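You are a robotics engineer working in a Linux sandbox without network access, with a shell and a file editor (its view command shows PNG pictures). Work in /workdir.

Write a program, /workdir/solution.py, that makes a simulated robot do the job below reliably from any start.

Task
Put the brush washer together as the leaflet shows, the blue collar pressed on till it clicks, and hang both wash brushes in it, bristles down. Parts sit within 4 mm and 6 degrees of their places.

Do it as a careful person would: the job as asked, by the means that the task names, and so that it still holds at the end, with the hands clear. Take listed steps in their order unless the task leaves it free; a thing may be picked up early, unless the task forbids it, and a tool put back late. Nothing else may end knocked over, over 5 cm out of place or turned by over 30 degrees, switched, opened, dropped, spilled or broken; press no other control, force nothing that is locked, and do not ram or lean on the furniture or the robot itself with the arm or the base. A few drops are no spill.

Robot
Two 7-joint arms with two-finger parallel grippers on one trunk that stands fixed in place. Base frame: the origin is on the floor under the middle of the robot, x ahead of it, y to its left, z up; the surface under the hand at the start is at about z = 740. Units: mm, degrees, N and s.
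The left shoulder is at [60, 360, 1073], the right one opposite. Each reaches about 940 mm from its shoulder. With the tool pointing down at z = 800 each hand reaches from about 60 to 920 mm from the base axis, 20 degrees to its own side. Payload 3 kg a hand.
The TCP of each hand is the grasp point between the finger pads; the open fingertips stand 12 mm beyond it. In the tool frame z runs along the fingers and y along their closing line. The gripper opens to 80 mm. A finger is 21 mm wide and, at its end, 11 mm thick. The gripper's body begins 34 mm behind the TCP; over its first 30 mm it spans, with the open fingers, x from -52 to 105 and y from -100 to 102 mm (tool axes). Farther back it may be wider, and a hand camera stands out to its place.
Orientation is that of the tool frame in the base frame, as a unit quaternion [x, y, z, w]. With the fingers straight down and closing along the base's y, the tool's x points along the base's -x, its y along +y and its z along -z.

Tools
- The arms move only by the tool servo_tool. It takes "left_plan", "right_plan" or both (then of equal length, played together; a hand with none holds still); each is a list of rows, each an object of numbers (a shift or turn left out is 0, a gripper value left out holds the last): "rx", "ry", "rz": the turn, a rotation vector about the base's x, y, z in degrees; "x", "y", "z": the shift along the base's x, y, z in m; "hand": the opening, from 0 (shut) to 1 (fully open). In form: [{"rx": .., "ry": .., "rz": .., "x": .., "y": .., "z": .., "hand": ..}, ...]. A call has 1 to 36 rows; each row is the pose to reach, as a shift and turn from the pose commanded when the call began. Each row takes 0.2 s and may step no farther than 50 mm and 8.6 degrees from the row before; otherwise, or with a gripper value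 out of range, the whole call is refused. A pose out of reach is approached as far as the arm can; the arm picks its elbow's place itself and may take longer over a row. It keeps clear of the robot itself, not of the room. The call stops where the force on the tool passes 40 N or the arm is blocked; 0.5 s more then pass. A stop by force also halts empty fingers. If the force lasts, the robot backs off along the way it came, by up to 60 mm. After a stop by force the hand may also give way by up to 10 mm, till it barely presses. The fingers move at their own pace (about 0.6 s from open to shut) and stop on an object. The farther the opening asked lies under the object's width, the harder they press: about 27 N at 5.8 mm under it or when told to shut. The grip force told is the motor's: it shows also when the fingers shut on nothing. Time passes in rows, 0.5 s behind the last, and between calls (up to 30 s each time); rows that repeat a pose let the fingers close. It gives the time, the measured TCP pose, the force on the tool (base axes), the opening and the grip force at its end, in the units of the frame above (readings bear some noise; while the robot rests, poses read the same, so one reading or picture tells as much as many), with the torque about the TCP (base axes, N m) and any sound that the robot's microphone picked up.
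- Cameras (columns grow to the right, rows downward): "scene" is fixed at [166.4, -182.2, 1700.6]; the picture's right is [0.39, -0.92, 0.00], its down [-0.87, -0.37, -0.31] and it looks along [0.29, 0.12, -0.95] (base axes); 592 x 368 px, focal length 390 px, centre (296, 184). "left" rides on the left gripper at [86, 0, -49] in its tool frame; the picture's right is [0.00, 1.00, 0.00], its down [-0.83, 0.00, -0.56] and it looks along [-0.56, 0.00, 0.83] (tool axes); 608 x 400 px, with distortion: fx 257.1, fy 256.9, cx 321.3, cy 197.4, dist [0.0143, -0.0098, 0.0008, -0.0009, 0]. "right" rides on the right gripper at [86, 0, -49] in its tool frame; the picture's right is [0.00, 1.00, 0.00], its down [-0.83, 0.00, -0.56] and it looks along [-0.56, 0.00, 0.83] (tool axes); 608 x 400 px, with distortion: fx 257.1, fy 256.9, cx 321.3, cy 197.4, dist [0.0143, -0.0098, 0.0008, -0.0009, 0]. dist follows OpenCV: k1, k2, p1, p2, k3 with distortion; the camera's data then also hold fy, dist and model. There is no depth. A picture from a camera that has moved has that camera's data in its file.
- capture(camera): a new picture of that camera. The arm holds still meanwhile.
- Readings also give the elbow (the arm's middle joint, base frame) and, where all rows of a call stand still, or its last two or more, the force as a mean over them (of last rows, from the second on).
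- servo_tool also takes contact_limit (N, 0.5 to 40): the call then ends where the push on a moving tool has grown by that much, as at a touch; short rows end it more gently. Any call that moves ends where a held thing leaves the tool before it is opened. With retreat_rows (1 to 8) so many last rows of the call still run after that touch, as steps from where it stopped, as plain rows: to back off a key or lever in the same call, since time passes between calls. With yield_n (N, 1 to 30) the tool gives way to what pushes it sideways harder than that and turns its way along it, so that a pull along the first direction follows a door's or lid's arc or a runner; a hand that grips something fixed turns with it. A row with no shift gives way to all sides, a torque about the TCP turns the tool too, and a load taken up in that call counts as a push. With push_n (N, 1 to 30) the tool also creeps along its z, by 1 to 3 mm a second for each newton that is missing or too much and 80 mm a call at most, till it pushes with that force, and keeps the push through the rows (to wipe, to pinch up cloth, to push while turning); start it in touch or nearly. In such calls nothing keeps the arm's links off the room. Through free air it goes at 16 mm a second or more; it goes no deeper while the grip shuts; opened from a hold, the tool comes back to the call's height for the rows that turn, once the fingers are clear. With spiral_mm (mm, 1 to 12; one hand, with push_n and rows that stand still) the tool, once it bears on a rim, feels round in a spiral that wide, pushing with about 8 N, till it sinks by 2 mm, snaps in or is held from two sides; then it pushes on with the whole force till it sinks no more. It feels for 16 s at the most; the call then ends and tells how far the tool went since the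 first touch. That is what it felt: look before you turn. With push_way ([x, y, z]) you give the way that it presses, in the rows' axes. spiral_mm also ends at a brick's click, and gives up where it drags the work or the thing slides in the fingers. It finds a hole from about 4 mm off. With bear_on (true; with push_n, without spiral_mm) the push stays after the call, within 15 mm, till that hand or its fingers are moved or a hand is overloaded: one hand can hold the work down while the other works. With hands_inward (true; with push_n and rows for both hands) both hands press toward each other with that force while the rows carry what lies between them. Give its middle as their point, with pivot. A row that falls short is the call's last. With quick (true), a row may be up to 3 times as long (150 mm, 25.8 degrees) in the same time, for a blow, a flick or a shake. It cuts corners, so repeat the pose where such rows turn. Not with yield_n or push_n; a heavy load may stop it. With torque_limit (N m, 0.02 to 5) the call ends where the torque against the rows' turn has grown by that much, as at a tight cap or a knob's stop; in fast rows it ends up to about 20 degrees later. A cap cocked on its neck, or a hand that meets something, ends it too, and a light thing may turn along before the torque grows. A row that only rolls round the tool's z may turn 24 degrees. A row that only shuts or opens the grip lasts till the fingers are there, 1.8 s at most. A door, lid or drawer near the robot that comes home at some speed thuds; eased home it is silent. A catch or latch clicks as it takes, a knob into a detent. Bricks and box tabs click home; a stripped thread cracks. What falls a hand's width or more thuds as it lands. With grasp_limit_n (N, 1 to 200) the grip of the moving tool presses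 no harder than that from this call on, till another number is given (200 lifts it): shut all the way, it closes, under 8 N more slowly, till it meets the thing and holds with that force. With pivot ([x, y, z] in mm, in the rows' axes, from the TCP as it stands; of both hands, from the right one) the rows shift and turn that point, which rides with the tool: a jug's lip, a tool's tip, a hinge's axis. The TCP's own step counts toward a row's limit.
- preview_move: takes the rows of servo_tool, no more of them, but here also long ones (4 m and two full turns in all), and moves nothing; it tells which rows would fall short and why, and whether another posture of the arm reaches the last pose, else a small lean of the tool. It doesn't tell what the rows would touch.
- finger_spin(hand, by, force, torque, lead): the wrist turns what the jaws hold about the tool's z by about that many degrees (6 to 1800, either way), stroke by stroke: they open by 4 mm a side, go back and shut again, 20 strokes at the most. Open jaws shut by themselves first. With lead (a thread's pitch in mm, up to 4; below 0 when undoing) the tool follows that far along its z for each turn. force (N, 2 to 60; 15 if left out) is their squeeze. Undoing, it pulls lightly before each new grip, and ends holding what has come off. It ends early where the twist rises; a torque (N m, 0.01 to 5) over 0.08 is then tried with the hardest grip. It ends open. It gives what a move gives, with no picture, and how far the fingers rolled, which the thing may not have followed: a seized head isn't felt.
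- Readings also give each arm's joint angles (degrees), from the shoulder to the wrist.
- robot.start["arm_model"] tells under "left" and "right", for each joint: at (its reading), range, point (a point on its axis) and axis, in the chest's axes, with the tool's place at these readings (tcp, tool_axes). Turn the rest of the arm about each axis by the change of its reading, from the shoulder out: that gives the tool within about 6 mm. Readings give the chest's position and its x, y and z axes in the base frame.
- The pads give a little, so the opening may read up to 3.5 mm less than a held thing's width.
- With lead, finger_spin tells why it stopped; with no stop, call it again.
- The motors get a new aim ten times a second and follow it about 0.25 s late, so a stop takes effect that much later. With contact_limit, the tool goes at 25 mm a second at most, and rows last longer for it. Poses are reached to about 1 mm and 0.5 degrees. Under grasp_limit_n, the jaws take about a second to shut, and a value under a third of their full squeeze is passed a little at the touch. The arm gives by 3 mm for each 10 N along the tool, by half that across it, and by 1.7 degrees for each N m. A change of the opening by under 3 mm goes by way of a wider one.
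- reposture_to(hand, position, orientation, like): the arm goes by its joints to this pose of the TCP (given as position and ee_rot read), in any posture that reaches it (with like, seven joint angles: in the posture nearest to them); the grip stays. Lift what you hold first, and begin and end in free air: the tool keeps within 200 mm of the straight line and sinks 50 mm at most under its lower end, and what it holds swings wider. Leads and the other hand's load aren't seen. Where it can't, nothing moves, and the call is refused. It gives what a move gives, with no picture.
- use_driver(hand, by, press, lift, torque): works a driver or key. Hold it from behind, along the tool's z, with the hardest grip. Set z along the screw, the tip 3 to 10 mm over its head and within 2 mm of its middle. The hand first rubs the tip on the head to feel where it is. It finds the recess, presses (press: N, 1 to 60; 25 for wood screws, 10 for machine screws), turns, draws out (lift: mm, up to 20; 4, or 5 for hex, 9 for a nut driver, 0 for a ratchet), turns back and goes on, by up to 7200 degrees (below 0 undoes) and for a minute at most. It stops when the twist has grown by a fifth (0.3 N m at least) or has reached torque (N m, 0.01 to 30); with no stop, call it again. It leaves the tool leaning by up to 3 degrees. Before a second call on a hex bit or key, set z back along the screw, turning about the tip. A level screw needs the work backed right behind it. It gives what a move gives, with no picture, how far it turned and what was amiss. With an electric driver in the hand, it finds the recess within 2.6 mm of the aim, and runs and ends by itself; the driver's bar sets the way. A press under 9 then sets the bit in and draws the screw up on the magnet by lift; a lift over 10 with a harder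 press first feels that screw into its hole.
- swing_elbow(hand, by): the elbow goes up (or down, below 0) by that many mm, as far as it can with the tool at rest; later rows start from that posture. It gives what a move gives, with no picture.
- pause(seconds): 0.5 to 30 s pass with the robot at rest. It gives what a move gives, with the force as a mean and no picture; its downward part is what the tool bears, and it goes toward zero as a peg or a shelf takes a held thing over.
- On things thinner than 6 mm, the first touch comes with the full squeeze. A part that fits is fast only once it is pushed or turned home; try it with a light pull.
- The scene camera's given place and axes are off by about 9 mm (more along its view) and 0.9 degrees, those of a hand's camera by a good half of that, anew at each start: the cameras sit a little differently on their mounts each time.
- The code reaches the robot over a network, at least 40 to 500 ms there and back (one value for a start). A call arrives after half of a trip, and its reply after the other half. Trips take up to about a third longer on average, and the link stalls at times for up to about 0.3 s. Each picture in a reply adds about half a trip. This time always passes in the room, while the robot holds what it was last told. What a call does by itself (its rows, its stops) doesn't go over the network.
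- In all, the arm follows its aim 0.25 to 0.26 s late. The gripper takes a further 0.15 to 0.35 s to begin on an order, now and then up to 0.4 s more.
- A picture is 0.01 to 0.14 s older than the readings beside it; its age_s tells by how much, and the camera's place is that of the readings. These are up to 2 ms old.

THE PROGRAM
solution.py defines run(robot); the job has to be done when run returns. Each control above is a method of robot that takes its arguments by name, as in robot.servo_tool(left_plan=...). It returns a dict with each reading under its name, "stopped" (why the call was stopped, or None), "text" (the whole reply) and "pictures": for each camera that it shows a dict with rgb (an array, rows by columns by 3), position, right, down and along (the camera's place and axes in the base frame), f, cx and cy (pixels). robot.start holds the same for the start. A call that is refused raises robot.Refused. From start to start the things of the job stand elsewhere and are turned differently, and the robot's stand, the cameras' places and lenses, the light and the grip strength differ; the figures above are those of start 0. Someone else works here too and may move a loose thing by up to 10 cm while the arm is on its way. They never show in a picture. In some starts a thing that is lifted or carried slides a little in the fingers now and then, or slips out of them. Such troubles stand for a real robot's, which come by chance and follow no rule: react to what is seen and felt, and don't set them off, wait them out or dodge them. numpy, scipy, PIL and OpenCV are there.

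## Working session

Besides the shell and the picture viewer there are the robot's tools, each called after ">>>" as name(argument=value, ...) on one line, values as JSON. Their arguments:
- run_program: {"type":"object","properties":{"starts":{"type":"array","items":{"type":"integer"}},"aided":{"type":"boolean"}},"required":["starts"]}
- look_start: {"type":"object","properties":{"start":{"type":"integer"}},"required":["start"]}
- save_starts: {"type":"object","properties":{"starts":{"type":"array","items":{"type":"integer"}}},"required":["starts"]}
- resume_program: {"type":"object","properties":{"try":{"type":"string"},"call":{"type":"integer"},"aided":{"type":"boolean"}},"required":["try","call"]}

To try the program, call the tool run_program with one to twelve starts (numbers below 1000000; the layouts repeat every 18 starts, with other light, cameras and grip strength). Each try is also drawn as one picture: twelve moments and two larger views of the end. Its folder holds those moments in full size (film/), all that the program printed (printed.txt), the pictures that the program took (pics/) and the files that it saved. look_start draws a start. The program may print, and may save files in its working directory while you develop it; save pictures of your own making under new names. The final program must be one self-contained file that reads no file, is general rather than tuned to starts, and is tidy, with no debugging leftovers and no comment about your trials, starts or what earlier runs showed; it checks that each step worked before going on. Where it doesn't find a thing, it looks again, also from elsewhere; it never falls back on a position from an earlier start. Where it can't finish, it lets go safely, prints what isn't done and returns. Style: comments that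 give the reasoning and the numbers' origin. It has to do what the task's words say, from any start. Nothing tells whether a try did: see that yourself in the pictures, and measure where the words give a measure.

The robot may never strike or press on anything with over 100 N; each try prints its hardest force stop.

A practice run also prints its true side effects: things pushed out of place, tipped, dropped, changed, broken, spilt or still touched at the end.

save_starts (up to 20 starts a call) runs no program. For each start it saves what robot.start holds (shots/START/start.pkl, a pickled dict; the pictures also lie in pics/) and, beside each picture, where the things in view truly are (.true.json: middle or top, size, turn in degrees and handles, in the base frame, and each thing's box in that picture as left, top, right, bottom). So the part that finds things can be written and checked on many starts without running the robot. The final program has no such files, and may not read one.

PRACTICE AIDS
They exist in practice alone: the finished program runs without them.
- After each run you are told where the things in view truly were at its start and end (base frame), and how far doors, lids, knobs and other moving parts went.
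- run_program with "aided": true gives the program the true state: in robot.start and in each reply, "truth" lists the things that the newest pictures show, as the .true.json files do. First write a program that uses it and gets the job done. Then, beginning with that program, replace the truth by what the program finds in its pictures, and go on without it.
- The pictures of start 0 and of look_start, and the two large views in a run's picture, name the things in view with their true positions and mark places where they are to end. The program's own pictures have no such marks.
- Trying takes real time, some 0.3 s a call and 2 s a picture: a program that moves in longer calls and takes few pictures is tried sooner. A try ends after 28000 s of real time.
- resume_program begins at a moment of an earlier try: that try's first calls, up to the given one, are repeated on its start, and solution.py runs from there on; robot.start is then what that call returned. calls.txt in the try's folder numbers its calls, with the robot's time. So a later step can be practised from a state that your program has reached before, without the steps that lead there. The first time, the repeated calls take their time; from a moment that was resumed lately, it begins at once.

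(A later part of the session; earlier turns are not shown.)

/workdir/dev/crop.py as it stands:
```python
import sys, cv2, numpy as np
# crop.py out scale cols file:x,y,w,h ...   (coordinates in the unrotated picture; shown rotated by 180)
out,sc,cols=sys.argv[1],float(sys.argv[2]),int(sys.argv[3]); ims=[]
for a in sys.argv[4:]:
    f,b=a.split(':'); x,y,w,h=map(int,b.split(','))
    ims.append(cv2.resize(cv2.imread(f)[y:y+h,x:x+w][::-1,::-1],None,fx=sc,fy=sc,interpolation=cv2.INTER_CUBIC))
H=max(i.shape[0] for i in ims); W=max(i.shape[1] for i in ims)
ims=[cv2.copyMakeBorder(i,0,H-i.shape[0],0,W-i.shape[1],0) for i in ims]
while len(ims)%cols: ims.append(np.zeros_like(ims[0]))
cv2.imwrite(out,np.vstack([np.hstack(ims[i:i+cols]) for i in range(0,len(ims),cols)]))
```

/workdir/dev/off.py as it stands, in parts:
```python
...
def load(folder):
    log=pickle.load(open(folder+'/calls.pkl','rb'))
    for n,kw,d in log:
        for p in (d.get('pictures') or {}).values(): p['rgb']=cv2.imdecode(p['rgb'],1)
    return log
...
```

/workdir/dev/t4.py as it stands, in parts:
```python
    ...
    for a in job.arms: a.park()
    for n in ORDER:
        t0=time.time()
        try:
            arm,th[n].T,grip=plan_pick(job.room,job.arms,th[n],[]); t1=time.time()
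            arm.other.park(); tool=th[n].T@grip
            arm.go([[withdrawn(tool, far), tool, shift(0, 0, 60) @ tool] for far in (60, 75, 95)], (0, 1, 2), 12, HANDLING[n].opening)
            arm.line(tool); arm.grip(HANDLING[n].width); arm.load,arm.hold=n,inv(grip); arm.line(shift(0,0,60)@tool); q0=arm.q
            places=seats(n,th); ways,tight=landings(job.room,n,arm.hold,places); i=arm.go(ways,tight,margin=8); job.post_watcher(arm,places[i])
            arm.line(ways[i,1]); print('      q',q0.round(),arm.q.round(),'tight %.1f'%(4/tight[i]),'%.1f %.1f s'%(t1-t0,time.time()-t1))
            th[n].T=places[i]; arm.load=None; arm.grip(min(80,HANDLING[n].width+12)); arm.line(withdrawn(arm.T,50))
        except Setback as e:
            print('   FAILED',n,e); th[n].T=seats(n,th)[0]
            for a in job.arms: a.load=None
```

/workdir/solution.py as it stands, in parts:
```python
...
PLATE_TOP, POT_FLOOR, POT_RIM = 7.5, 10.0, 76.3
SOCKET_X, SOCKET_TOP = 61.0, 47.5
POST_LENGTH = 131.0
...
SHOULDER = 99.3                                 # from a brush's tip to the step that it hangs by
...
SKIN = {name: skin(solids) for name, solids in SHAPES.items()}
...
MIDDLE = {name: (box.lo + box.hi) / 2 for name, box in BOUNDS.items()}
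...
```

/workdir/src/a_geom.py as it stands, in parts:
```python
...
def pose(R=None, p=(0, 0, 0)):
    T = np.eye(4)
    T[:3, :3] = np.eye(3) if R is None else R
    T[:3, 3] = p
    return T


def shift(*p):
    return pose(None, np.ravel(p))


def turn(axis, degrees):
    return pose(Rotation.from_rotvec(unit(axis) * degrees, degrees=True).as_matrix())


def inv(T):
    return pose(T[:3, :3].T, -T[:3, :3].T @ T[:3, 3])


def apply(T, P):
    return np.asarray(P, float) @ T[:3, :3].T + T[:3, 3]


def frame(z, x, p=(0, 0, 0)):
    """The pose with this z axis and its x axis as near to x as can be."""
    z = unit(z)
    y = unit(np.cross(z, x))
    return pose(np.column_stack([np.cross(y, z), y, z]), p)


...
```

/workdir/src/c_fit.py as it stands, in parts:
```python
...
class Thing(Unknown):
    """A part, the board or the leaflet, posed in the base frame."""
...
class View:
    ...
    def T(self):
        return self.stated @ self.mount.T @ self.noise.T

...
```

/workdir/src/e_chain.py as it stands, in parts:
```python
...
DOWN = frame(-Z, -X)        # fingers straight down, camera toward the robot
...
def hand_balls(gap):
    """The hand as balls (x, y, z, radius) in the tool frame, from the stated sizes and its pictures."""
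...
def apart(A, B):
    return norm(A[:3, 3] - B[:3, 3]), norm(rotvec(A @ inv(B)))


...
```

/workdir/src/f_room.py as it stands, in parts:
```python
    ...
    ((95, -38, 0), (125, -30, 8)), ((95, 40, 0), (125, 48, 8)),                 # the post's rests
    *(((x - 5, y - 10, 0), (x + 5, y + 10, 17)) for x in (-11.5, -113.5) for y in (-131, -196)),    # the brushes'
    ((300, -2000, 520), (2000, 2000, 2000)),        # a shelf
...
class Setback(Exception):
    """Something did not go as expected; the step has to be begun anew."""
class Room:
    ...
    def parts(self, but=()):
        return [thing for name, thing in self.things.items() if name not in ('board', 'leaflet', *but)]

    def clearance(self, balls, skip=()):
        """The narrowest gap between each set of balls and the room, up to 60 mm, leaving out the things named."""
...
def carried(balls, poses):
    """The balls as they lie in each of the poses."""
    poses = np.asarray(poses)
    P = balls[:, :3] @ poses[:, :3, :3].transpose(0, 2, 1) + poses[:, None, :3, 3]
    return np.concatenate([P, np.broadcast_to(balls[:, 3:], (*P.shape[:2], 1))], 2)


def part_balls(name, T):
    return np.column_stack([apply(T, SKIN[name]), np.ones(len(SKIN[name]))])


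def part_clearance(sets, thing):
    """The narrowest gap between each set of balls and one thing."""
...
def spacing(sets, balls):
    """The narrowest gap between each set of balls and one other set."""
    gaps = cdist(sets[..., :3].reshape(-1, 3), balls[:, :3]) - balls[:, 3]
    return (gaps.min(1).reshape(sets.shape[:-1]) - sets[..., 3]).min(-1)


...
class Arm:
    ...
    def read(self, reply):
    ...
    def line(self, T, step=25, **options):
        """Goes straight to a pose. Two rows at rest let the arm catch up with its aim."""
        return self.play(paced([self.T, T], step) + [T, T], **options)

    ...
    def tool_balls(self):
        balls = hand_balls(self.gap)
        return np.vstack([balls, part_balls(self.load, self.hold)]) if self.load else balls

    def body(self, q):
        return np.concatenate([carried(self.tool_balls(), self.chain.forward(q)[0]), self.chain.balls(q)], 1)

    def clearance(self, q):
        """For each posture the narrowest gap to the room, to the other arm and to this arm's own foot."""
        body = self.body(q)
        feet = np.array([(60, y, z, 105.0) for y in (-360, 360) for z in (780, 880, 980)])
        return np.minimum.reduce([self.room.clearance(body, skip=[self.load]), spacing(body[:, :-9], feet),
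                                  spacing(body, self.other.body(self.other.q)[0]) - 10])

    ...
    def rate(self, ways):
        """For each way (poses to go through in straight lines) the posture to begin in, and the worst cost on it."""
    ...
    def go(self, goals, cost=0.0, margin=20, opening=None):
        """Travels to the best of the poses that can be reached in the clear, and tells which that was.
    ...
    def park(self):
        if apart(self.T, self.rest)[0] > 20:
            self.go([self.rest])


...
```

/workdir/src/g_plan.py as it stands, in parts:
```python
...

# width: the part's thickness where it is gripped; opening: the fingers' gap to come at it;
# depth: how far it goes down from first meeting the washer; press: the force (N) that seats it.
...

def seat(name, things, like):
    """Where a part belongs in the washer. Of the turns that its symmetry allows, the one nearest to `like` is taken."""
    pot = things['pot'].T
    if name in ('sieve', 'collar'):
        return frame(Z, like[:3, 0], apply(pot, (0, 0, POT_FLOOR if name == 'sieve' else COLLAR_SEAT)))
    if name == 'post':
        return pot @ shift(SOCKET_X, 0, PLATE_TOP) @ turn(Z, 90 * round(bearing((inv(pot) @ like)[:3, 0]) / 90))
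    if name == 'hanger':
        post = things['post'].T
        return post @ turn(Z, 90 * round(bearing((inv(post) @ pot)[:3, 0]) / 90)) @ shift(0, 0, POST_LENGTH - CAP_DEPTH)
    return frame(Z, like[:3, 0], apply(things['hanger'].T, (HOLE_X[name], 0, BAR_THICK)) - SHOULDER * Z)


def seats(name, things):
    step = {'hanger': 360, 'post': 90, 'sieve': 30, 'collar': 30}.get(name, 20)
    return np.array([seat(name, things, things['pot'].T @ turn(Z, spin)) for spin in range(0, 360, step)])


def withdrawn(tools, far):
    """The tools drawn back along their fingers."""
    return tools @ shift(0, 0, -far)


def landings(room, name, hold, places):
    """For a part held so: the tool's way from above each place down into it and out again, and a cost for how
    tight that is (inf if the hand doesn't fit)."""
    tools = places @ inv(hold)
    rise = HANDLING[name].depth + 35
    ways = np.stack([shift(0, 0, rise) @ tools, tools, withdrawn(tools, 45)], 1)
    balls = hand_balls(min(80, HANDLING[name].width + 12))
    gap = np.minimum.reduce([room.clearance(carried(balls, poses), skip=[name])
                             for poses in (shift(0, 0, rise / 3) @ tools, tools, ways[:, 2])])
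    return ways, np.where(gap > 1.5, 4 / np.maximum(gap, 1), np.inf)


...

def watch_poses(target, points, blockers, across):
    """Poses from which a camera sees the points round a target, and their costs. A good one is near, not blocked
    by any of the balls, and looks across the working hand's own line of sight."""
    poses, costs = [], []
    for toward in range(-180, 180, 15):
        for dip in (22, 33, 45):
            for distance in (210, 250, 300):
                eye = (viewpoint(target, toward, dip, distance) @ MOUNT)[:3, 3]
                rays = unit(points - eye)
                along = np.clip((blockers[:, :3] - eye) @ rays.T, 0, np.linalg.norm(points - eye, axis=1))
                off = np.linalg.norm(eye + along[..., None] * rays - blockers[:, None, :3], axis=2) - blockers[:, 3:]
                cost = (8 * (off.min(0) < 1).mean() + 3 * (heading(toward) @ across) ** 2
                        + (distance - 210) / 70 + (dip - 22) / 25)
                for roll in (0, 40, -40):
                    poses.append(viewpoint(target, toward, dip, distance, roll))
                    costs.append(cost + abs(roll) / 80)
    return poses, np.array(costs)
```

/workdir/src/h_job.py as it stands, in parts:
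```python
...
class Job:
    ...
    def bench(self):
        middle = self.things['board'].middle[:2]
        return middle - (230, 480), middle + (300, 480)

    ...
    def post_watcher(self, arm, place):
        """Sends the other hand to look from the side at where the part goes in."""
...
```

View /workdir/dev/v.png

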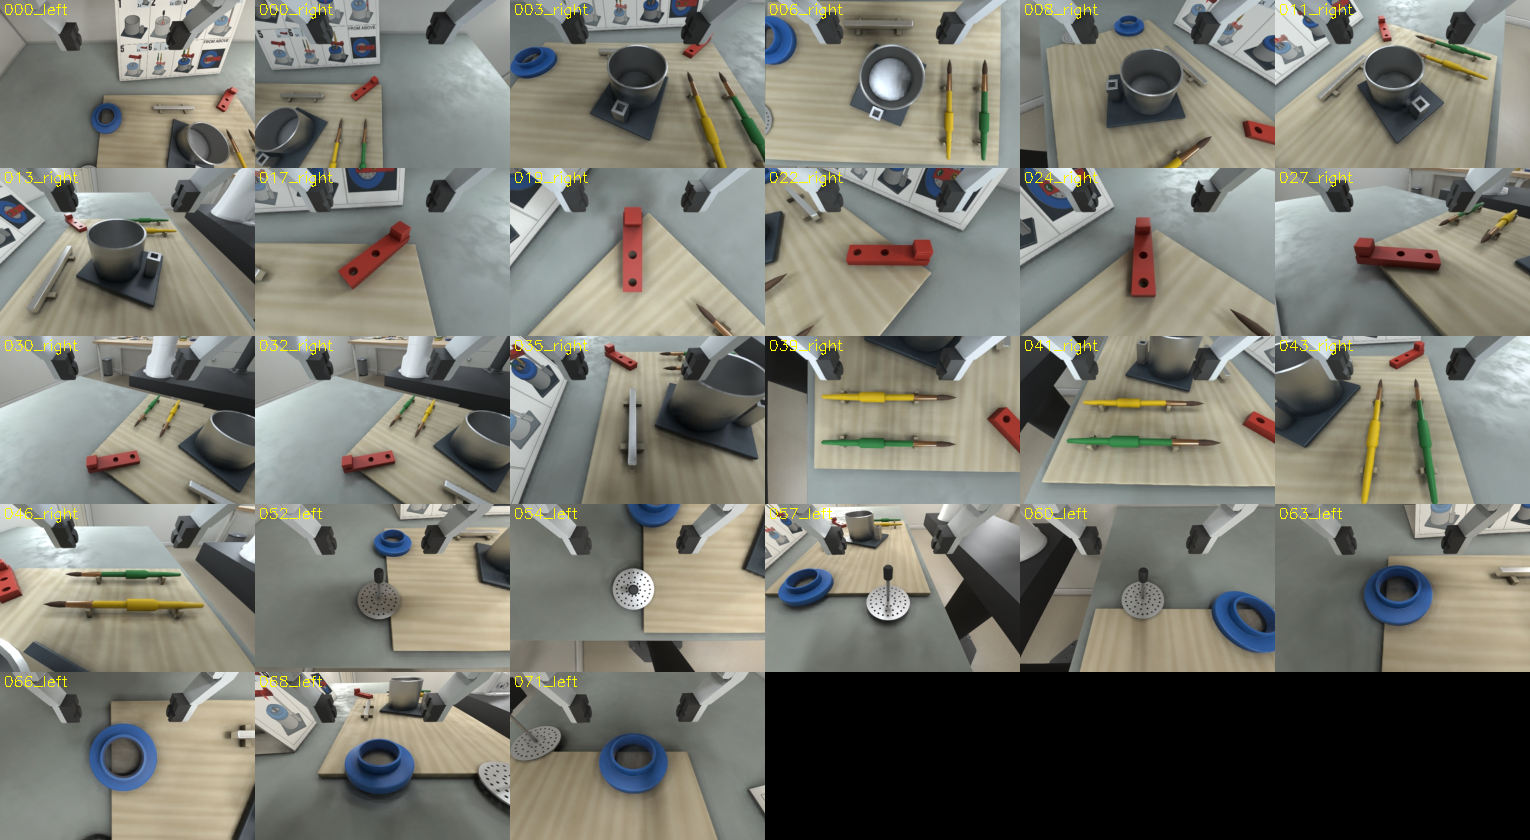

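```bash
cd /workdir && P=runs/004_start0/pics && python dev/crop.py dev/v.png 2.2 2 $P/039_right.png:240,110,350,170 $P/041_right.png:240,100,350,170 $P/043_right.png:170,0,350,170 $P/046_right.png:110,110,350,170
```

```text
(no output)
```

View /workdir/dev/v.png

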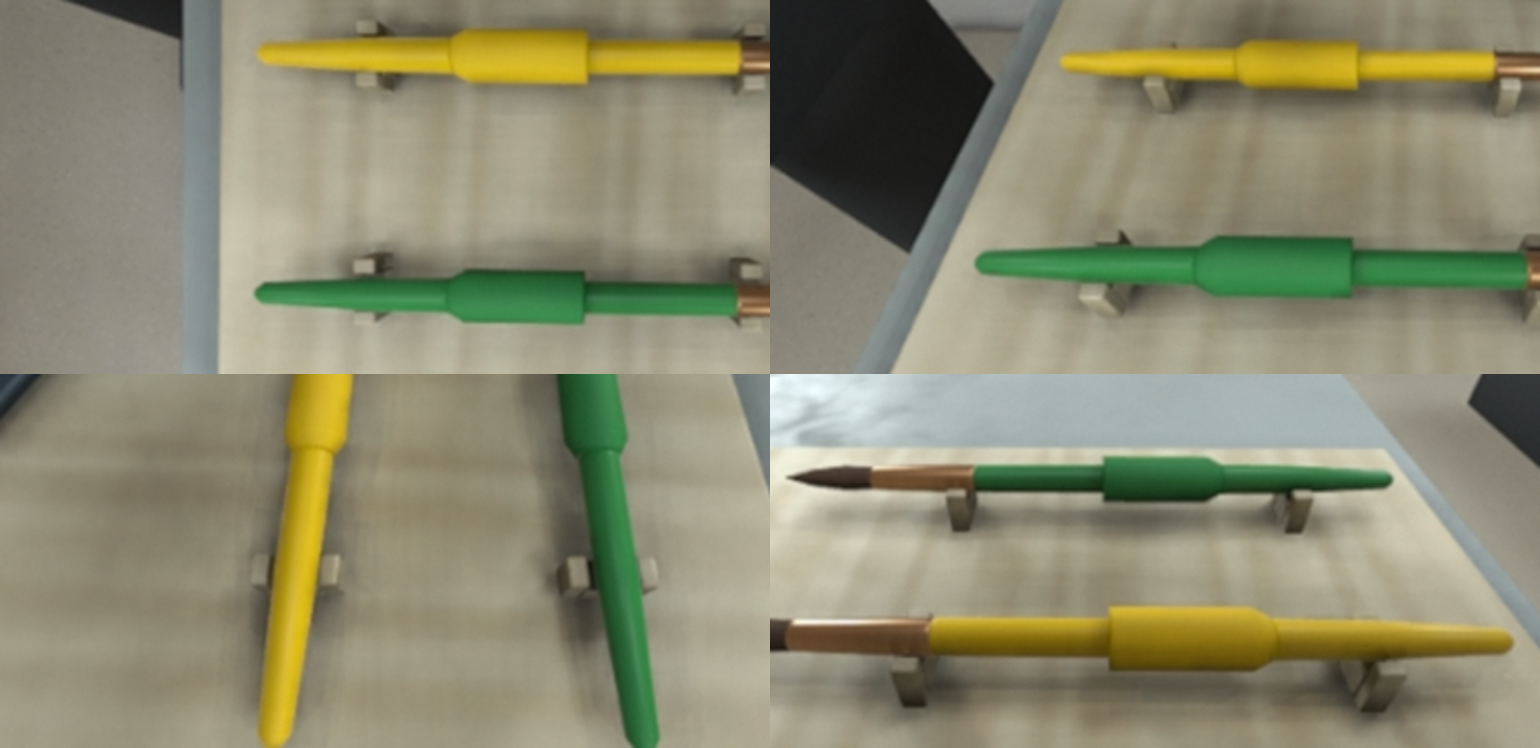

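```bash
cd /workdir && sed -i 's/((x - 5, y - 10, 0), (x + 5, y + 10, 17))/((x - 4, y - 10, 0), (x + 4, y + 10, 14))/' src/f_room.py && python - <<'E'
s=open('src/g_plan.py').read()
a,b=s.index('# width: the part'),s.index('def seat(')
s=s[:a]+'''# depth: how far a part goes down from first meeting the washer; press: the force (N) that seats it, if its
# own weight doesn't; fall: how far it may be left to slide down by itself where the hand doesn't fit lower.
Handling = namedtuple('Handling', 'depth press fall')
HANDLING = {'sieve': Handling(POT_RIM - POT_FLOOR, 0, 14), 'collar': Handling(8, 28, 0),
            'post': Handling(SOCKET_TOP - PLATE_TOP, 12, 0), 'hanger': Handling(CAP_DEPTH, 12, 0),
            'yellow': Handling(SHOULDER, 0, 8), 'green': Handling(SHOULDER, 0, 8)}
END_FOR_END = shift(0, 0, POST_LENGTH) @ turn(Y, 180)

# tool: the tool's pose in the part's frame; width: the part's thickness there; flaw: how far it is from the ideal.
Grip = namedtuple('Grip', 'tool width flaw')


def opening_for(width):
    """The fingers' gap to come at a part: 8 mm to spare on either side."""
    return min(80.0, width + 16 + 5 * (width > 50))


def grips(name):
    """The ways to hold a part. The fingers close across its axis, at the height z, and `lean` off that axis;
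    on a lying part they are drawn `back` to keep their tips off the bench."""
    if name == 'sieve':     # by the knob
        rows = [(spin, lean, 77, 0, 12.6, abs(lean) / 20)
                for spin in range(0, 360, 30) for lean in (0, 20, -20, 45, -45, 60, -60)]
    elif name == 'collar':  # by the neck, the tips just over the flange
        rows = [(spin, lean, 25 + abs(lean) / 6, 0, 59, abs(lean) / 4) for spin in range(0, 360, 20) for lean in (0, 12, -12)]
    elif name == 'hanger':  # by the cap, so that the push goes straight down the post
        rows = [(spin, lean, z, back, 18.4, abs(lean) / 20 + (z - 25) / 2 + back / 3 + 0.3 * (spin % 180 > 0))
                for spin in (0, 90, 180, 270) for lean in (0, 15, -15, 30, -30, 75, -75) for z in (25, 27, 29)
                for back in ((0, 4) if abs(lean) > 45 else (0,))]
    else:
        # These lie flat and must end upright. Gripped at a slant, the hand points downward at both ends of the trip.
        # A brush is best held by its thick part; the lower holds only serve to shift it.
        holds = ([(z, 10, (z - 86) / 50) for z in (86, 100, 112, 120)] if name == 'post' else
                 [(121, 14, 0), (126, 14, 0.1), (111, 14, 1), (177, 6.6, 4), (82, 8.6, 2), (38, 7.8, 4)])
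        rows = [(spin + roll, side * lean, z, back, width, flaw + abs(lean - 57) / 14 + abs(roll) / 5 + back / 4)
                for spin in (0, 90, 180, 270) for roll in ((0,) if name == 'post' else (0, 10, -10))
                for side in (1, -1) for lean in (50, 57, 61, 66, 75, 85, 105) for z, width, flaw in holds
                for back in (3.5, 5, 7, 9, 11)]
    return [Grip(turn(Z, spin) @ shift(np.sign(lean) * back, 0, z) @ turn(Y, lean) @ DOWN, width, flaw)
            for spin, lean, z, back, width, flaw in rows]


'''+s[b:]
a,b=s.index('def landings('),s.index('def watch_poses(')
s=s[:a]+'''def landings(room, name, hold, width, places, depth, fall):
    """For a part held so: the tool's way from above each place down into it and out again, and a cost for how
    tight that is (inf if the hand doesn't fit)."""
    balls = hand_balls(min(80, width + 12))
    ways, cost = np.tile(np.eye(4), (len(places), 3, 1, 1)), np.full(len(places), np.inf)
    for short in np.unique([0, fall / 2, fall]):
        tools = shift(0, 0, short) @ places @ inv(hold)
        gap = np.minimum.reduce([room.clearance(carried(balls, poses), skip=[name])
                                 for poses in (shift(0, 0, depth / 2) @ tools, tools, withdrawn(tools, 45))])
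        new = np.where(gap > 1.5, 4 / np.maximum(gap, 1) + short / 4, np.inf)
        better = new < cost
        ways[better] = np.stack([shift(0, 0, depth + 35 - short) @ tools, tools, withdrawn(tools, 45)], 1)[better]
        cost[better] = new[better]
    return ways, cost


def open_grips(room, thing, shunned=()):
    """The grips that the hand has room for on a part as it lies, best first: (cost, the part's pose, grip).
    The post may be taken by either end, hence its pose."""
    name, options = thing.name, []
    for lie in [thing.T] + [thing.T @ END_FOR_END] * (name == 'post'):
        downward = [grip for grip in grips(name) if (lie @ grip.tool)[2, 2] < -0.5]
        for width in {grip.width for grip in downward}:
            some = [grip for grip in downward if grip.width == width]
            tools = lie @ np.array([grip.tool for grip in some])
            gap = np.minimum.reduce([room.clearance(carried(hand_balls(jaws), withdrawn(tools, far)), skip=[name])
                                     for jaws, far in ((width, 0), (opening_for(width), 0), (opening_for(width), 25))])
            # Only the pads may touch the part itself.
            gap[part_clearance(carried(hand_balls(width + 5), tools), Thing(name, lie)) < 0.8] = 0
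            options += [(grip.flaw + 3 / room_left + 2 * sum(max(apart(tool, T)) < 8 for T in shunned), lie, grip)
                        for grip, tool, room_left in zip(some, tools, gap) if room_left > 1.5]
    # Grips that differ only by a few mm are alike to the arm, so just the best of each kind is kept.
    kinds, tools = [], np.empty((0, 4, 4))
    for option in sorted(options, key=lambda option: option[0]):
        tool = option[1] @ option[2].tool
        if (np.abs(tools - tool)[:, :3] > (0.1, 0.1, 0.1, 8)).any((1, 2)).all() and len(kinds) < 48:
            kinds, tools = kinds + [option], np.concatenate([tools, [tool]])
    return kinds


def plan_pick(room, arms, thing, places, depth, fall, shunned=()):
    """The best arm and grip to take a part to one of the places: (cost, arm, the part's pose, grip), or None."""
    kinds, best = open_grips(room, thing, shunned), None
    landed = {}
    for arm in arms if kinds else ():
        tools = np.array([lie @ grip.tool for _, lie, grip in kinds])
        cost = arm.rate(np.stack([withdrawn(tools, 70), tools, shift(0, 0, 60) @ tools], 1))[1] + [k[0] for k in kinds]
        tried = 0
        for i in np.argsort(cost)[:np.isfinite(cost).sum()]:
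            if best and (cost[i] >= best[0] or tried > 3):
                break
            _, lie, grip = kinds[i]
            if i not in landed:
                landed[i] = landings(room, thing.name, inv(grip.tool), grip.width, places, depth, fall)
            ways, tight = landed[i]
            fits = np.isfinite(tight)
            if fits.any():
                tried += 1
                total = cost[i] + (tight[fits] + arm.rate(ways[fits])[1]).min()
                if total < (best[0] if best else np.inf):
                    best = total, arm, lie, grip
    if best: print('   plan', thing.name, best[1].hand, 'cost %.1f' % best[0], 'grip at', best[3].tool[:3, 3], 'along', best[3].tool[:3, 2], 'x', best[3].tool[:3, 0]) # DEV
    return best


def free_spots(room, thing):
    """Poses in which a part could be laid down on the board, where there is the most room round it."""
    name, board = thing.name, room.things['board'].T
    others = np.vstack([apply(other.T, SKIN[other.name]) for other in room.parts([name])])
    spots = apply(board, [(x, y, 0) for x in range(-90, 91, 30) for y in range(-180, 181, 30)])
    spots = spots[np.argsort(-np.minimum(cdist(spots[:, :2], others[:, :2]).min(1), 170) + np.abs(spots[:, 1]) / 20)]
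    if name in ('sieve', 'collar', 'hanger'):
        attitudes = [np.eye(4)] + [turn(X, 90), turn(X, -90)] * (name == 'hanger')
    else:       # level, with the same side up as now
        attitudes = [frame(thing.T[:3, 2] * (1, 1, 0), thing.T[:3, 0])]
    poses = []
    for attitude in attitudes:
        middle, low = apply(attitude, MIDDLE[name]), apply(attitude, SKIN[name])[:, 2].min()
        laid = np.array([shift(spot) @ turn(Z, yaw) @ shift(-middle[0], -middle[1], -low) @ attitude
                         for spot in spots[:30] for yaw in range(0, 360, 45)])
        # Lifted off the board, it must have room to the sides as well.
        raised = carried(part_balls(name, np.eye(4)), shift(0, 0, 14) @ laid)
        poses += list(laid[room.clearance(raised, skip=[name]) > 12][:16])
    return np.array(poses)


'''+s[b:]
open('src/g_plan.py','w').write(s)
s=open('dev/t4.py').read()
a=s.index('    for n in ORDER:')
s=s[:a]+'''    for n in ORDER:
      for rep in range(2):
        t0=time.time(); H=HANDLING[n]
        try:
            places=seats(n,th); d,f=H.depth,H.fall; plan=plan_pick(job.room,job.arms,th[n],places,d,f); sh=plan is None
            if sh:
                print('   SHIFT',n); places=free_spots(job.room,th[n]); d,f=10,5; plan=plan_pick(job.room,job.arms,th[n],places,d,f)
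                if plan is None: raise Setback('no grip')
            _,arm,th[n].T,grip=plan; t1=time.time()
            arm.other.park(); tool=th[n].T@grip.tool; st='approach'
            arm.go([[withdrawn(tool, far), tool, shift(0, 0, 60) @ tool] for far in (60, 75, 95)], (0, 1, 2), 12, opening_for(grip.width))
            arm.line(tool); arm.grip(grip.width); arm.load,arm.hold=n,inv(grip.tool); arm.line(shift(0,0,60)@tool); q0=arm.q; st='carry'
            ways,tight=landings(job.room,n,arm.hold,grip.width,places,d,f); i=arm.go(ways,tight,margin=8); st='watch'
            if not sh: job.post_watcher(arm,places[i])
            arm.line(ways[i,1]); print('      q',q0.round(),arm.q.round(),'tight %.1f'%(4/tight[i]),'%.1f %.1f s'%(t1-t0,time.time()-t1))
            th[n].T=places[i]; arm.load=None; arm.grip(min(80,grip.width+12)); arm.line(withdrawn(arm.T,50))
            if not sh: break
        except Setback as e:
            print('   FAILED',n,st,e); th[n].T=seats(n,th)[0]
            for a in job.arms: a.load=None
            break
'''
open('dev/t4.py','w').write(s)
E
cd dev && export OMP_NUM_THREADS=1 OPENBLAS_NUM_THREADS=1; (python t4.py 0 2 4 6 8 10 12 14 16 > /tmp/a.log 2>&1 & python t4.py 1 3 5 7 9 11 13 15 17 > /tmp/b.log 2>&1; wait); cat /tmp/a.log /tmp/b.log | grep -E "start|plan (post|yel|gre)|FAIL|SHIFT|Error|line" | cut -c1-110
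```

```text
start 0
   plan post left cost 5.3 grip at [ -5.   0. 120.] along [ 0.84  0.   -0.54] x [-0.54  0.   -0.84]
   plan yellow left cost 4.9 grip at [ -3.5   0.  121. ] along [ 0.84  0.   -0.54] x [-0.54  0.   -0.84]
   plan green left cost 6.1 grip at [ -3.5   0.  121. ] along [ 0.84  0.   -0.54] x [-0.54  0.   -0.84]
   FAILED green carry the left arm has no clear way
start 2
   plan post right cost 4.7 grip at [ 5. -0. 86.] along [-0.84  0.   -0.54] x [ 0.54 -0.   -0.84]
   SHIFT yellow
   plan yellow right cost 12.1 grip at [-3.5  0.  38. ] along [ 1.    0.   -0.09] x [-0.09  0.   -1.  ]
   plan yellow left cost 6.0 grip at [-11.   0. 121.] along [ 0.84 -0.   -0.54] x [ 0.54 -0.    0.84]
   plan green left cost 6.0 grip at [ -3.5   0.  121. ] along [ 0.91 -0.   -0.41] x [ 0.41 -0.    0.91]
start 4
   plan post left cost 5.0 grip at [ -5.   0. 120.] along [ 0.84  0.   -0.54] x [-0.54  0.   -0.84]
   plan yellow left cost 8.1 grip at [ -6.89   1.22 121.  ] along [ 0.95 -0.17 -0.26] x [-0.25  0.04 -0.97]
   plan green left cost 6.2 grip at [ -3.5   0.  121. ] along [ 0.91 -0.   -0.41] x [ 0.41 -0.    0.91]
start 6
   plan post right cost 5.6 grip at [  5.  -0. 120.] along [-0.84  0.   -0.54] x [ 0.54 -0.   -0.84]
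   plan yellow left cost 4.8 grip at [ -3.5   0.  121. ] along [ 0.84  0.   -0.54] x [-0.54  0.   -0.84]
   plan green left cost 5.7 grip at [ -3.5   0.  126. ] along [ 0.84 -0.   -0.54] x [ 0.54 -0.    0.84]
start 8
   plan post right cost 4.9 grip at [  5.  -0. 120.] along [-0.84  0.   -0.54] x [ 0.54 -0.   -0.84]
   plan yellow left cost 4.8 grip at [ -3.5   0.  121. ] along [ 0.84  0.   -0.54] x [-0.54  0.   -0.84]
   plan green left cost 4.5 grip at [ -3.5   0.  121. ] along [ 0.84  0.   -0.54] x [-0.54  0.   -0.84]
start 10
   plan post left cost 5.4 grip at [ -5.   0. 120.] along [ 0.84  0.   -0.54] x [-0.54  0.   -0.84]
   plan yellow left cost 4.6 grip at [ -3.5   0.  121. ] along [ 0.84  0.   -0.54] x [-0.54  0.   -0.84]
   plan green left cost 5.9 grip at [ -3.5   0.  121. ] along [ 0.91 -0.   -0.41] x [ 0.41 -0.    0.91]
start 12
   plan post left cost 4.7 grip at [ -5.   0. 120.] along [ 0.84  0.   -0.54] x [-0.54  0.   -0.84]
   plan yellow left cost 4.6 grip at [ -3.5   0.  121. ] along [ 0.84  0.   -0.54] x [-0.54  0.   -0.84]
   plan green right cost 5.2 grip at [ -3.5   0.  121. ] along [ 0.84  0.   -0.54] x [-0.54  0.   -0.84]
start 14
   plan post right cost 5.0 grip at [ 5. -0. 86.] along [-0.84  0.   -0.54] x [ 0.54 -0.   -0.84]
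   plan yellow right cost 9.6 grip at [ -7.   0. 177.] along [ 0.77  0.   -0.64] x [-0.64  0.   -0.77]
   plan green left cost 4.7 grip at [ -3.5   0.  121. ] along [ 0.84  0.   -0.54] x [-0.54  0.   -0.84]
start 16
   plan post right cost 6.2 grip at [  5.  -0. 120.] along [-0.84  0.   -0.54] x [ 0.54 -0.   -0.84]
   plan yellow right cost 5.2 grip at [ -3.5   0.  121. ] along [ 0.84  0.   -0.54] x [-0.54  0.   -0.84]
   plan green right cost 5.6 grip at [ -3.5   0.  121. ] along [ 0.84  0.   -0.54] x [-0.54  0.   -0.84]
start 1
   plan post right cost 7.6 grip at [  5.   0. 120.] along [-0.87  0.   -0.48] x [-0.48  0.    0.87]
   plan yellow left cost 4.5 grip at [ -3.5   0.  121. ] along [ 0.84  0.   -0.54] x [-0.54  0.   -0.84]
   plan green right cost 5.7 grip at [ -3.5   0.  121. ] along [ 0.84  0.   -0.54] x [-0.54  0.   -0.84]
start 3
   plan post left cost 4.9 grip at [-5.  0. 86.] along [ 0.84  0.   -0.54] x [-0.54  0.   -0.84]
   plan yellow left cost 4.7 grip at [ -3.5   0.  121. ] along [ 0.84  0.   -0.54] x [-0.54  0.   -0.84]
   plan green right cost 5.5 grip at [ -3.5   0.  121. ] along [ 0.84  0.   -0.54] x [-0.54  0.   -0.84]
start 5
   plan post right cost 5.0 grip at [ 5. -0. 86.] along [-0.84  0.   -0.54] x [ 0.54 -0.   -0.84]
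   plan yellow left cost 4.4 grip at [ -3.5   0.  121. ] along [ 0.84  0.   -0.54] x [-0.54  0.   -0.84]
   plan green left cost 4.5 grip at [ -3.5   0.  121. ] along [ 0.84  0.   -0.54] x [-0.54  0.   -0.84]
start 7
   plan post left cost 5.5 grip at [-5.  0. 86.] along [ 0.87 -0.   -0.48] x [ 0.48 -0.    0.87]
   plan yellow right cost 15.2 grip at [-10.83   1.91 111.  ] along [ 0.95 -0.17  0.26] x [-0.25  0.04  0.97]
   plan green left cost 4.4 grip at [ -3.5   0.  121. ] along [ 0.84  0.   -0.54] x [-0.54  0.   -0.84]
start 9
   plan post left cost 5.4 grip at [-5.  0. 86.] along [ 0.91 -0.   -0.41] x [ 0.41 -0.    0.91]
   plan yellow left cost 4.4 grip at [ -3.5   0.  121. ] along [ 0.84  0.   -0.54] x [-0.54  0.   -0.84]
   plan green left cost 4.4 grip at [ -3.5   0.  121. ] along [ 0.84  0.   -0.54] x [-0.54  0.   -0.84]
start 11
   plan post left cost 4.8 grip at [-5.  0. 86.] along [ 0.84  0.   -0.54] x [-0.54  0.   -0.84]
   plan yellow left cost 4.7 grip at [ -3.5   0.  121. ] along [ 0.84  0.   -0.54] x [-0.54  0.   -0.84]
   plan green right cost 5.4 grip at [ -3.5   0.  121. ] along [ 0.84  0.   -0.54] x [-0.54  0.   -0.84]
   FAILED green approach the right arm fell short of its goal
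start 13
   plan post left cost 4.6 grip at [-5.  0. 86.] along [ 0.84  0.   -0.54] x [-0.54  0.   -0.84]
   plan yellow right cost 10.0 grip at [ -4.92   0.87 121.  ] along [ 0.98 -0.17 -0.09] x [ 0.09 -0.02  1.  ]
   plan green right cost 5.5 grip at [ -3.5   0.  121. ] along [ 0.84  0.   -0.54] x [-0.54  0.   -0.84]
start 15
   plan post right cost 5.3 grip at [ 5. -0. 86.] along [-0.84  0.   -0.54] x [ 0.54 -0.   -0.84]
   plan yellow left cost 4.4 grip at [ -3.5   0.  126. ] along [ 0.84  0.   -0.54] x [-0.54  0.   -0.84]
   plan green left cost 4.6 grip at [ -3.5   0.  121. ] along [ 0.84  0.   -0.54] x [-0.54  0.   -0.84]
start 17
   plan post left cost 5.0 grip at [-5.  0. 86.] along [ 0.87 -0.   -0.48] x [ 0.48 -0.    0.87]
   plan yellow left cost 6.2 grip at [-11.   0. 126.] along [ 0.84  0.   -0.54] x [-0.54  0.   -0.84]
   plan green left cost 4.8 grip at [ -3.5   0.  121. ] along [ 0.84  0.   -0.54] x [-0.54  0.   -0.84]
```

```bash
cd /workdir/dev && grep -A22 "start 11" /tmp/b.log | tail -8 | cut -c1-150; cat > /tmp/dbg.py <<'E'
import sys; sys.argv=['x','0']; sys.path.insert(0,'/workdir/dev')
src=open('/workdir/dev/t4.py').read().replace("print('   FAILED',n,st,e);","dbg(); print('   FAILED',n,st,e);")
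def dbg():
    print(arm.q, arm.T[:3,3], 'clear now',arm.clearance(arm.q), 'other', arm.other.q)
    b=arm.body(arm.q); print('room',job.room.clearance(b,skip=[n]),'other',spacing(b,arm.other.body(arm.other.q)[0]))
    print(tight); ok=np.isfinite(tight); q,c=arm.rate(ways[ok]); print(c); print(arm.clearance(q)); print(q)
    print(job.room.clearance(carried(arm.tool_balls(), ways[ok][:, 0]), skip=[n]))
exec(src)
E
python /tmp/dbg.py 2>&1 | tail -32
```

```text
   watcher cost 2.3 [163.9  163.9   93.65] own [ 0.09  1.   -0.  ] [  16.54   34.86   -2.36   80.79   30.1    84.22 -129.08]
      q [  1.  34.   6. 107.  -5.  39.  46.] [ 28.  27.   8. 109.  -5.  44. -46.] tight 10.2 1.3 4.4 s
   plan yellow left cost 4.7 grip at [ -3.5   0.  121. ] along [ 0.84  0.   -0.54] x [-0.54  0.   -0.84]
   watcher cost 1.0 [  97.35 -168.62   78.67] own [-0.42 -0.91 -0.  ] [  31.03   23.41  -18.58  104.78   42.36   70.52 -127.76]
      q [ 62.  34. -12. 114. -60.  22. -74.] [  21.   34.    4.  104.   64.   65. -132.] tight 7.9 7.6 5.1 s
   plan green right cost 5.4 grip at [ -3.5   0.  121. ] along [ 0.84  0.   -0.54] x [-0.54  0.   -0.84]
   FAILED green approach the right arm fell short of its goal
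start 13
reposture [  42.83   -2.3   -32.51  146.56   52.46   41.84 -121.88] [   8.8    -1.9     1.48  146.39   53.76   42.79 -122.7 ]
   watcher cost 2.4 [   0.   -231.8    93.65] own [ 0.62 -0.79 -0.  ] [   8.8    -1.9     1.48  146.39   53.76   42.79 -122.7 ]
      q [ 13.  22.   8. 128.  -6.  30.  27.] [ 26.  32.  21. 111. -17.  39.   5.] tight 5.1 2.3 2.8 s
   plan post left cost 5.3 grip at [ -5.   0. 120.] along [ 0.84  0.   -0.54] x [-0.54  0.   -0.84]
   watcher cost 1.9 [  50.39 -188.07   78.67] own [-0.37 -0.93 -0.  ] [  16.6     5.02    2.58  144.97   55.3    42.11 -131.95]
      q [ 14.  36.  19. 113.  48.  24.  76.] [ -13.   34.   52.  128.   62.   34. -135.] tight 22.6 2.6 3.2 s
   plan hanger right cost 2.0 grip at [ 0.  0. 25.] along [ 0.  0. -1.] x [-1.  0.  0.]
reposture [-43.32 -58.55  26.14 160.06  22.72  76.75 -34.46] [ -9.23 -52.85  -2.87 161.15  -2.41  71.68 -10.23]
reposture [ 35.84  32.67 -28.79 115.38  24.99  37.99  36.86] [  8.26  28.67  -0.91 116.35   0.76  34.99  52.86]
reposture [  -0.26   -1.96   38.71  140.3     1.86   41.25 -120.94] [  28.71   -1.55    9.69  140.3     0.4    41.23 -119.88]
   watcher cost 3.0 [223.9   59.99  93.65] own [-0.93  0.37 -0.  ] [  30.26   26.44   -7.14   98.69   45.36   79.4  -187.28]
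      q [  8.  29.  -1. 116.   1.  35.  53.] [  29.    6.   10.  142.   -2.   33. -118.] tight 10.2 1.1 3.5 s
   plan yellow left cost 4.9 grip at [ -3.5   0.  121. ] along [ 0.84  0.   -0.54] x [-0.54  0.   -0.84]
   watcher cost 0.7 [ 163.9  -163.9    93.65] own [-0.53 -0.85 -0.  ] [  15.01   15.61   -4.28  111.66   29.51   75.59 -137.64]
      q [ 86.  39. -27. 111. -36.  23. -82.] [  43.   28.  -11.  113.   73.   68. -137.] tight 7.5 6.6 3.9 s
   plan green left cost 6.1 grip at [ -3.5   0.  121. ] along [ 0.84  0.   -0.54] x [-0.54  0.   -0.84]
[ 70.88  43.63  -7.63  95.33 -45.39  35.75 -77.77] [ 409.5 -262.   828.5] clear now [46.37] other [-14.27 -52.89   1.49 161.19   1.26  71.7  -13.75]
room [55.01] other [56.37]
[0.49 0.5  0.53 2.53 4.45  inf  inf  inf  inf  inf  inf  inf  inf  inf 4.45 2.53 0.53 0.5 ]
[ inf  inf 1.9  1.2  0.98  inf  inf  inf  inf]
[ 7.54 24.18 26.84 26.37 25.84  0.07 17.5  12.18 16.09]
[[  31.92   68.29   25.66   23.42    3.48  141.81 -145.19]
 [  26.66   65.99   24.57   28.54   18.52  130.78 -128.77]
 [  25.3    42.19    9.54   68.89   37.33  106.49 -128.94]
 [  23.15   29.73    9.16   90.17   47.61   87.8  -124.21]
 [  23.6    19.67    8.97  106.41   59.51   69.83 -120.29]
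 [ -85.67  -86.57   82.67   59.7    33.27  113.16   95.51]
 [  53.36   61.91    9.41   32.    -38.07  136.24 -203.  ]
 [  52.88   72.65   -7.98   12.    -11.23  149.46 -203.  ]
 [  42.65   65.38    5.89   24.66   -0.48  145.55 -173.67]]
[25.78 26.06 26.84 26.37 25.84 25.14 25.61 25.98 26.05]
   FAILED green carry the left arm has no clear way
```

```bash
cd /workdir/dev && cat > /tmp/q.py <<'E'
import sys; sys.path.insert(0,'/workdir/dev')
from off import *
log=load('/workdir/runs/008_start2'); t=0; prev=log[0][2]
for n,kw,d in log[1:]:
    if n=='capture': continue
    h=kw.get('hand') or ('left' if 'left_plan' in kw else 'right')
    dq=np.array(d[h+'_joint angles'])-prev[h+'_joint angles']
    print(n,h,len(kw.get(h+'_plan',[])),'dt %.1f'%(d['clock']-prev['clock']),dq.round(), (np.array(d[h+'_joint angles'])-kw['like']).round(1) if 'like' in kw else '', (np.array(d[h+'_position'])-kw['position']) if 'like' in kw else ''); prev=d
    if 'like' in kw: txt=d['text']
print(txt[:200],'...',txt[-300:])
E
python /tmp/q.py
```

```text
servo_tool left 8 dt 2.9 [  3. -25.   2.  23.   4.   2.   2.]  
servo_tool right 8 dt 3.6 [  7. -17.   8.   8.   5.   8.  11.]  
servo_tool left 8 dt 3.6 [ -2.  26.  -3. -26.   2.  26.  -3.]  
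servo_tool right 8 dt 3.7 [ -2.  26.  -3. -25.   3.  26.  -4.]  
servo_tool right 11 dt 4.3 [-14. -55. -17.  45. -15. -16. -24.]  
servo_tool left 18 dt 5.3 [  14.   -1.   11.   33.   38.  -68. -100.]  
servo_tool left 17 dt 5.8 [  2.   1.  14.  -2. -89.   3. 181.]  
servo_tool left 13 dt 4.9 [-16.  19.  -1. -33.  60.  40. -46.]  
servo_tool left 13 dt 5.0 [ 11. -14.  -4.  20.   2. -33.  62.]  
servo_tool left 16 dt 5.3 [ -16.  -59.  -40.   23.  -30.   42. -111.]  
servo_tool right 16 dt 5.0 [ 58.  49. -11.  -7.  49. -51. -82.]  
reposture_to right 0 dt 2.0 [-27.   1.  28.  -1.   3.   1.  -2.] [ 0.4  0.  -0.3 -0.  -0.5 -0.1  0.2] [-0.03  0.03 -0.11]
servo_tool right 17 dt 5.8 [ -6.   0.  21.  -1. -88.   1. 181.]  
servo_tool right 12 dt 4.7 [-14.  19.  -3. -33.  60.  41. -47.]  
servo_tool right 13 dt 5.0 [ 10. -14.  -2.  20.   2. -32.  62.]  
servo_tool right 16 dt 5.2 [ -15.  -57.  -38.   22.  -31.   41. -108.]  
clock: 51.4
left_position: [329.8, 421.6, 1080.1]
left_ee_rot: [0.0, 1.0, -0.001, -0.001]
left_force: [0.3, -1.1, -0.5]
left_torque: [-0.01, 0.02, 0.01]
left_finger_gap: 80.0
left_grasp_force: 0.1
lef ...  -0.2, 0.4]
right_torque: [-0.04, -0.05, 0.03]
right_finger_gap: 79.7
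right_grasp_force: 0.0
right_joint angles: [27.6, -3.1, 9.3, 153.1, 45.8, 22.1, -90.0]
right_elbow: [109.3, -319.0, 1393.6]
chest position: [-0.1, 0.1, 1073.0]
chest axes: [[1.0, 0.0, 0.0001], [0.0, 1.0, 0.0], [-0.0001, 0.0, 1.0]]
```

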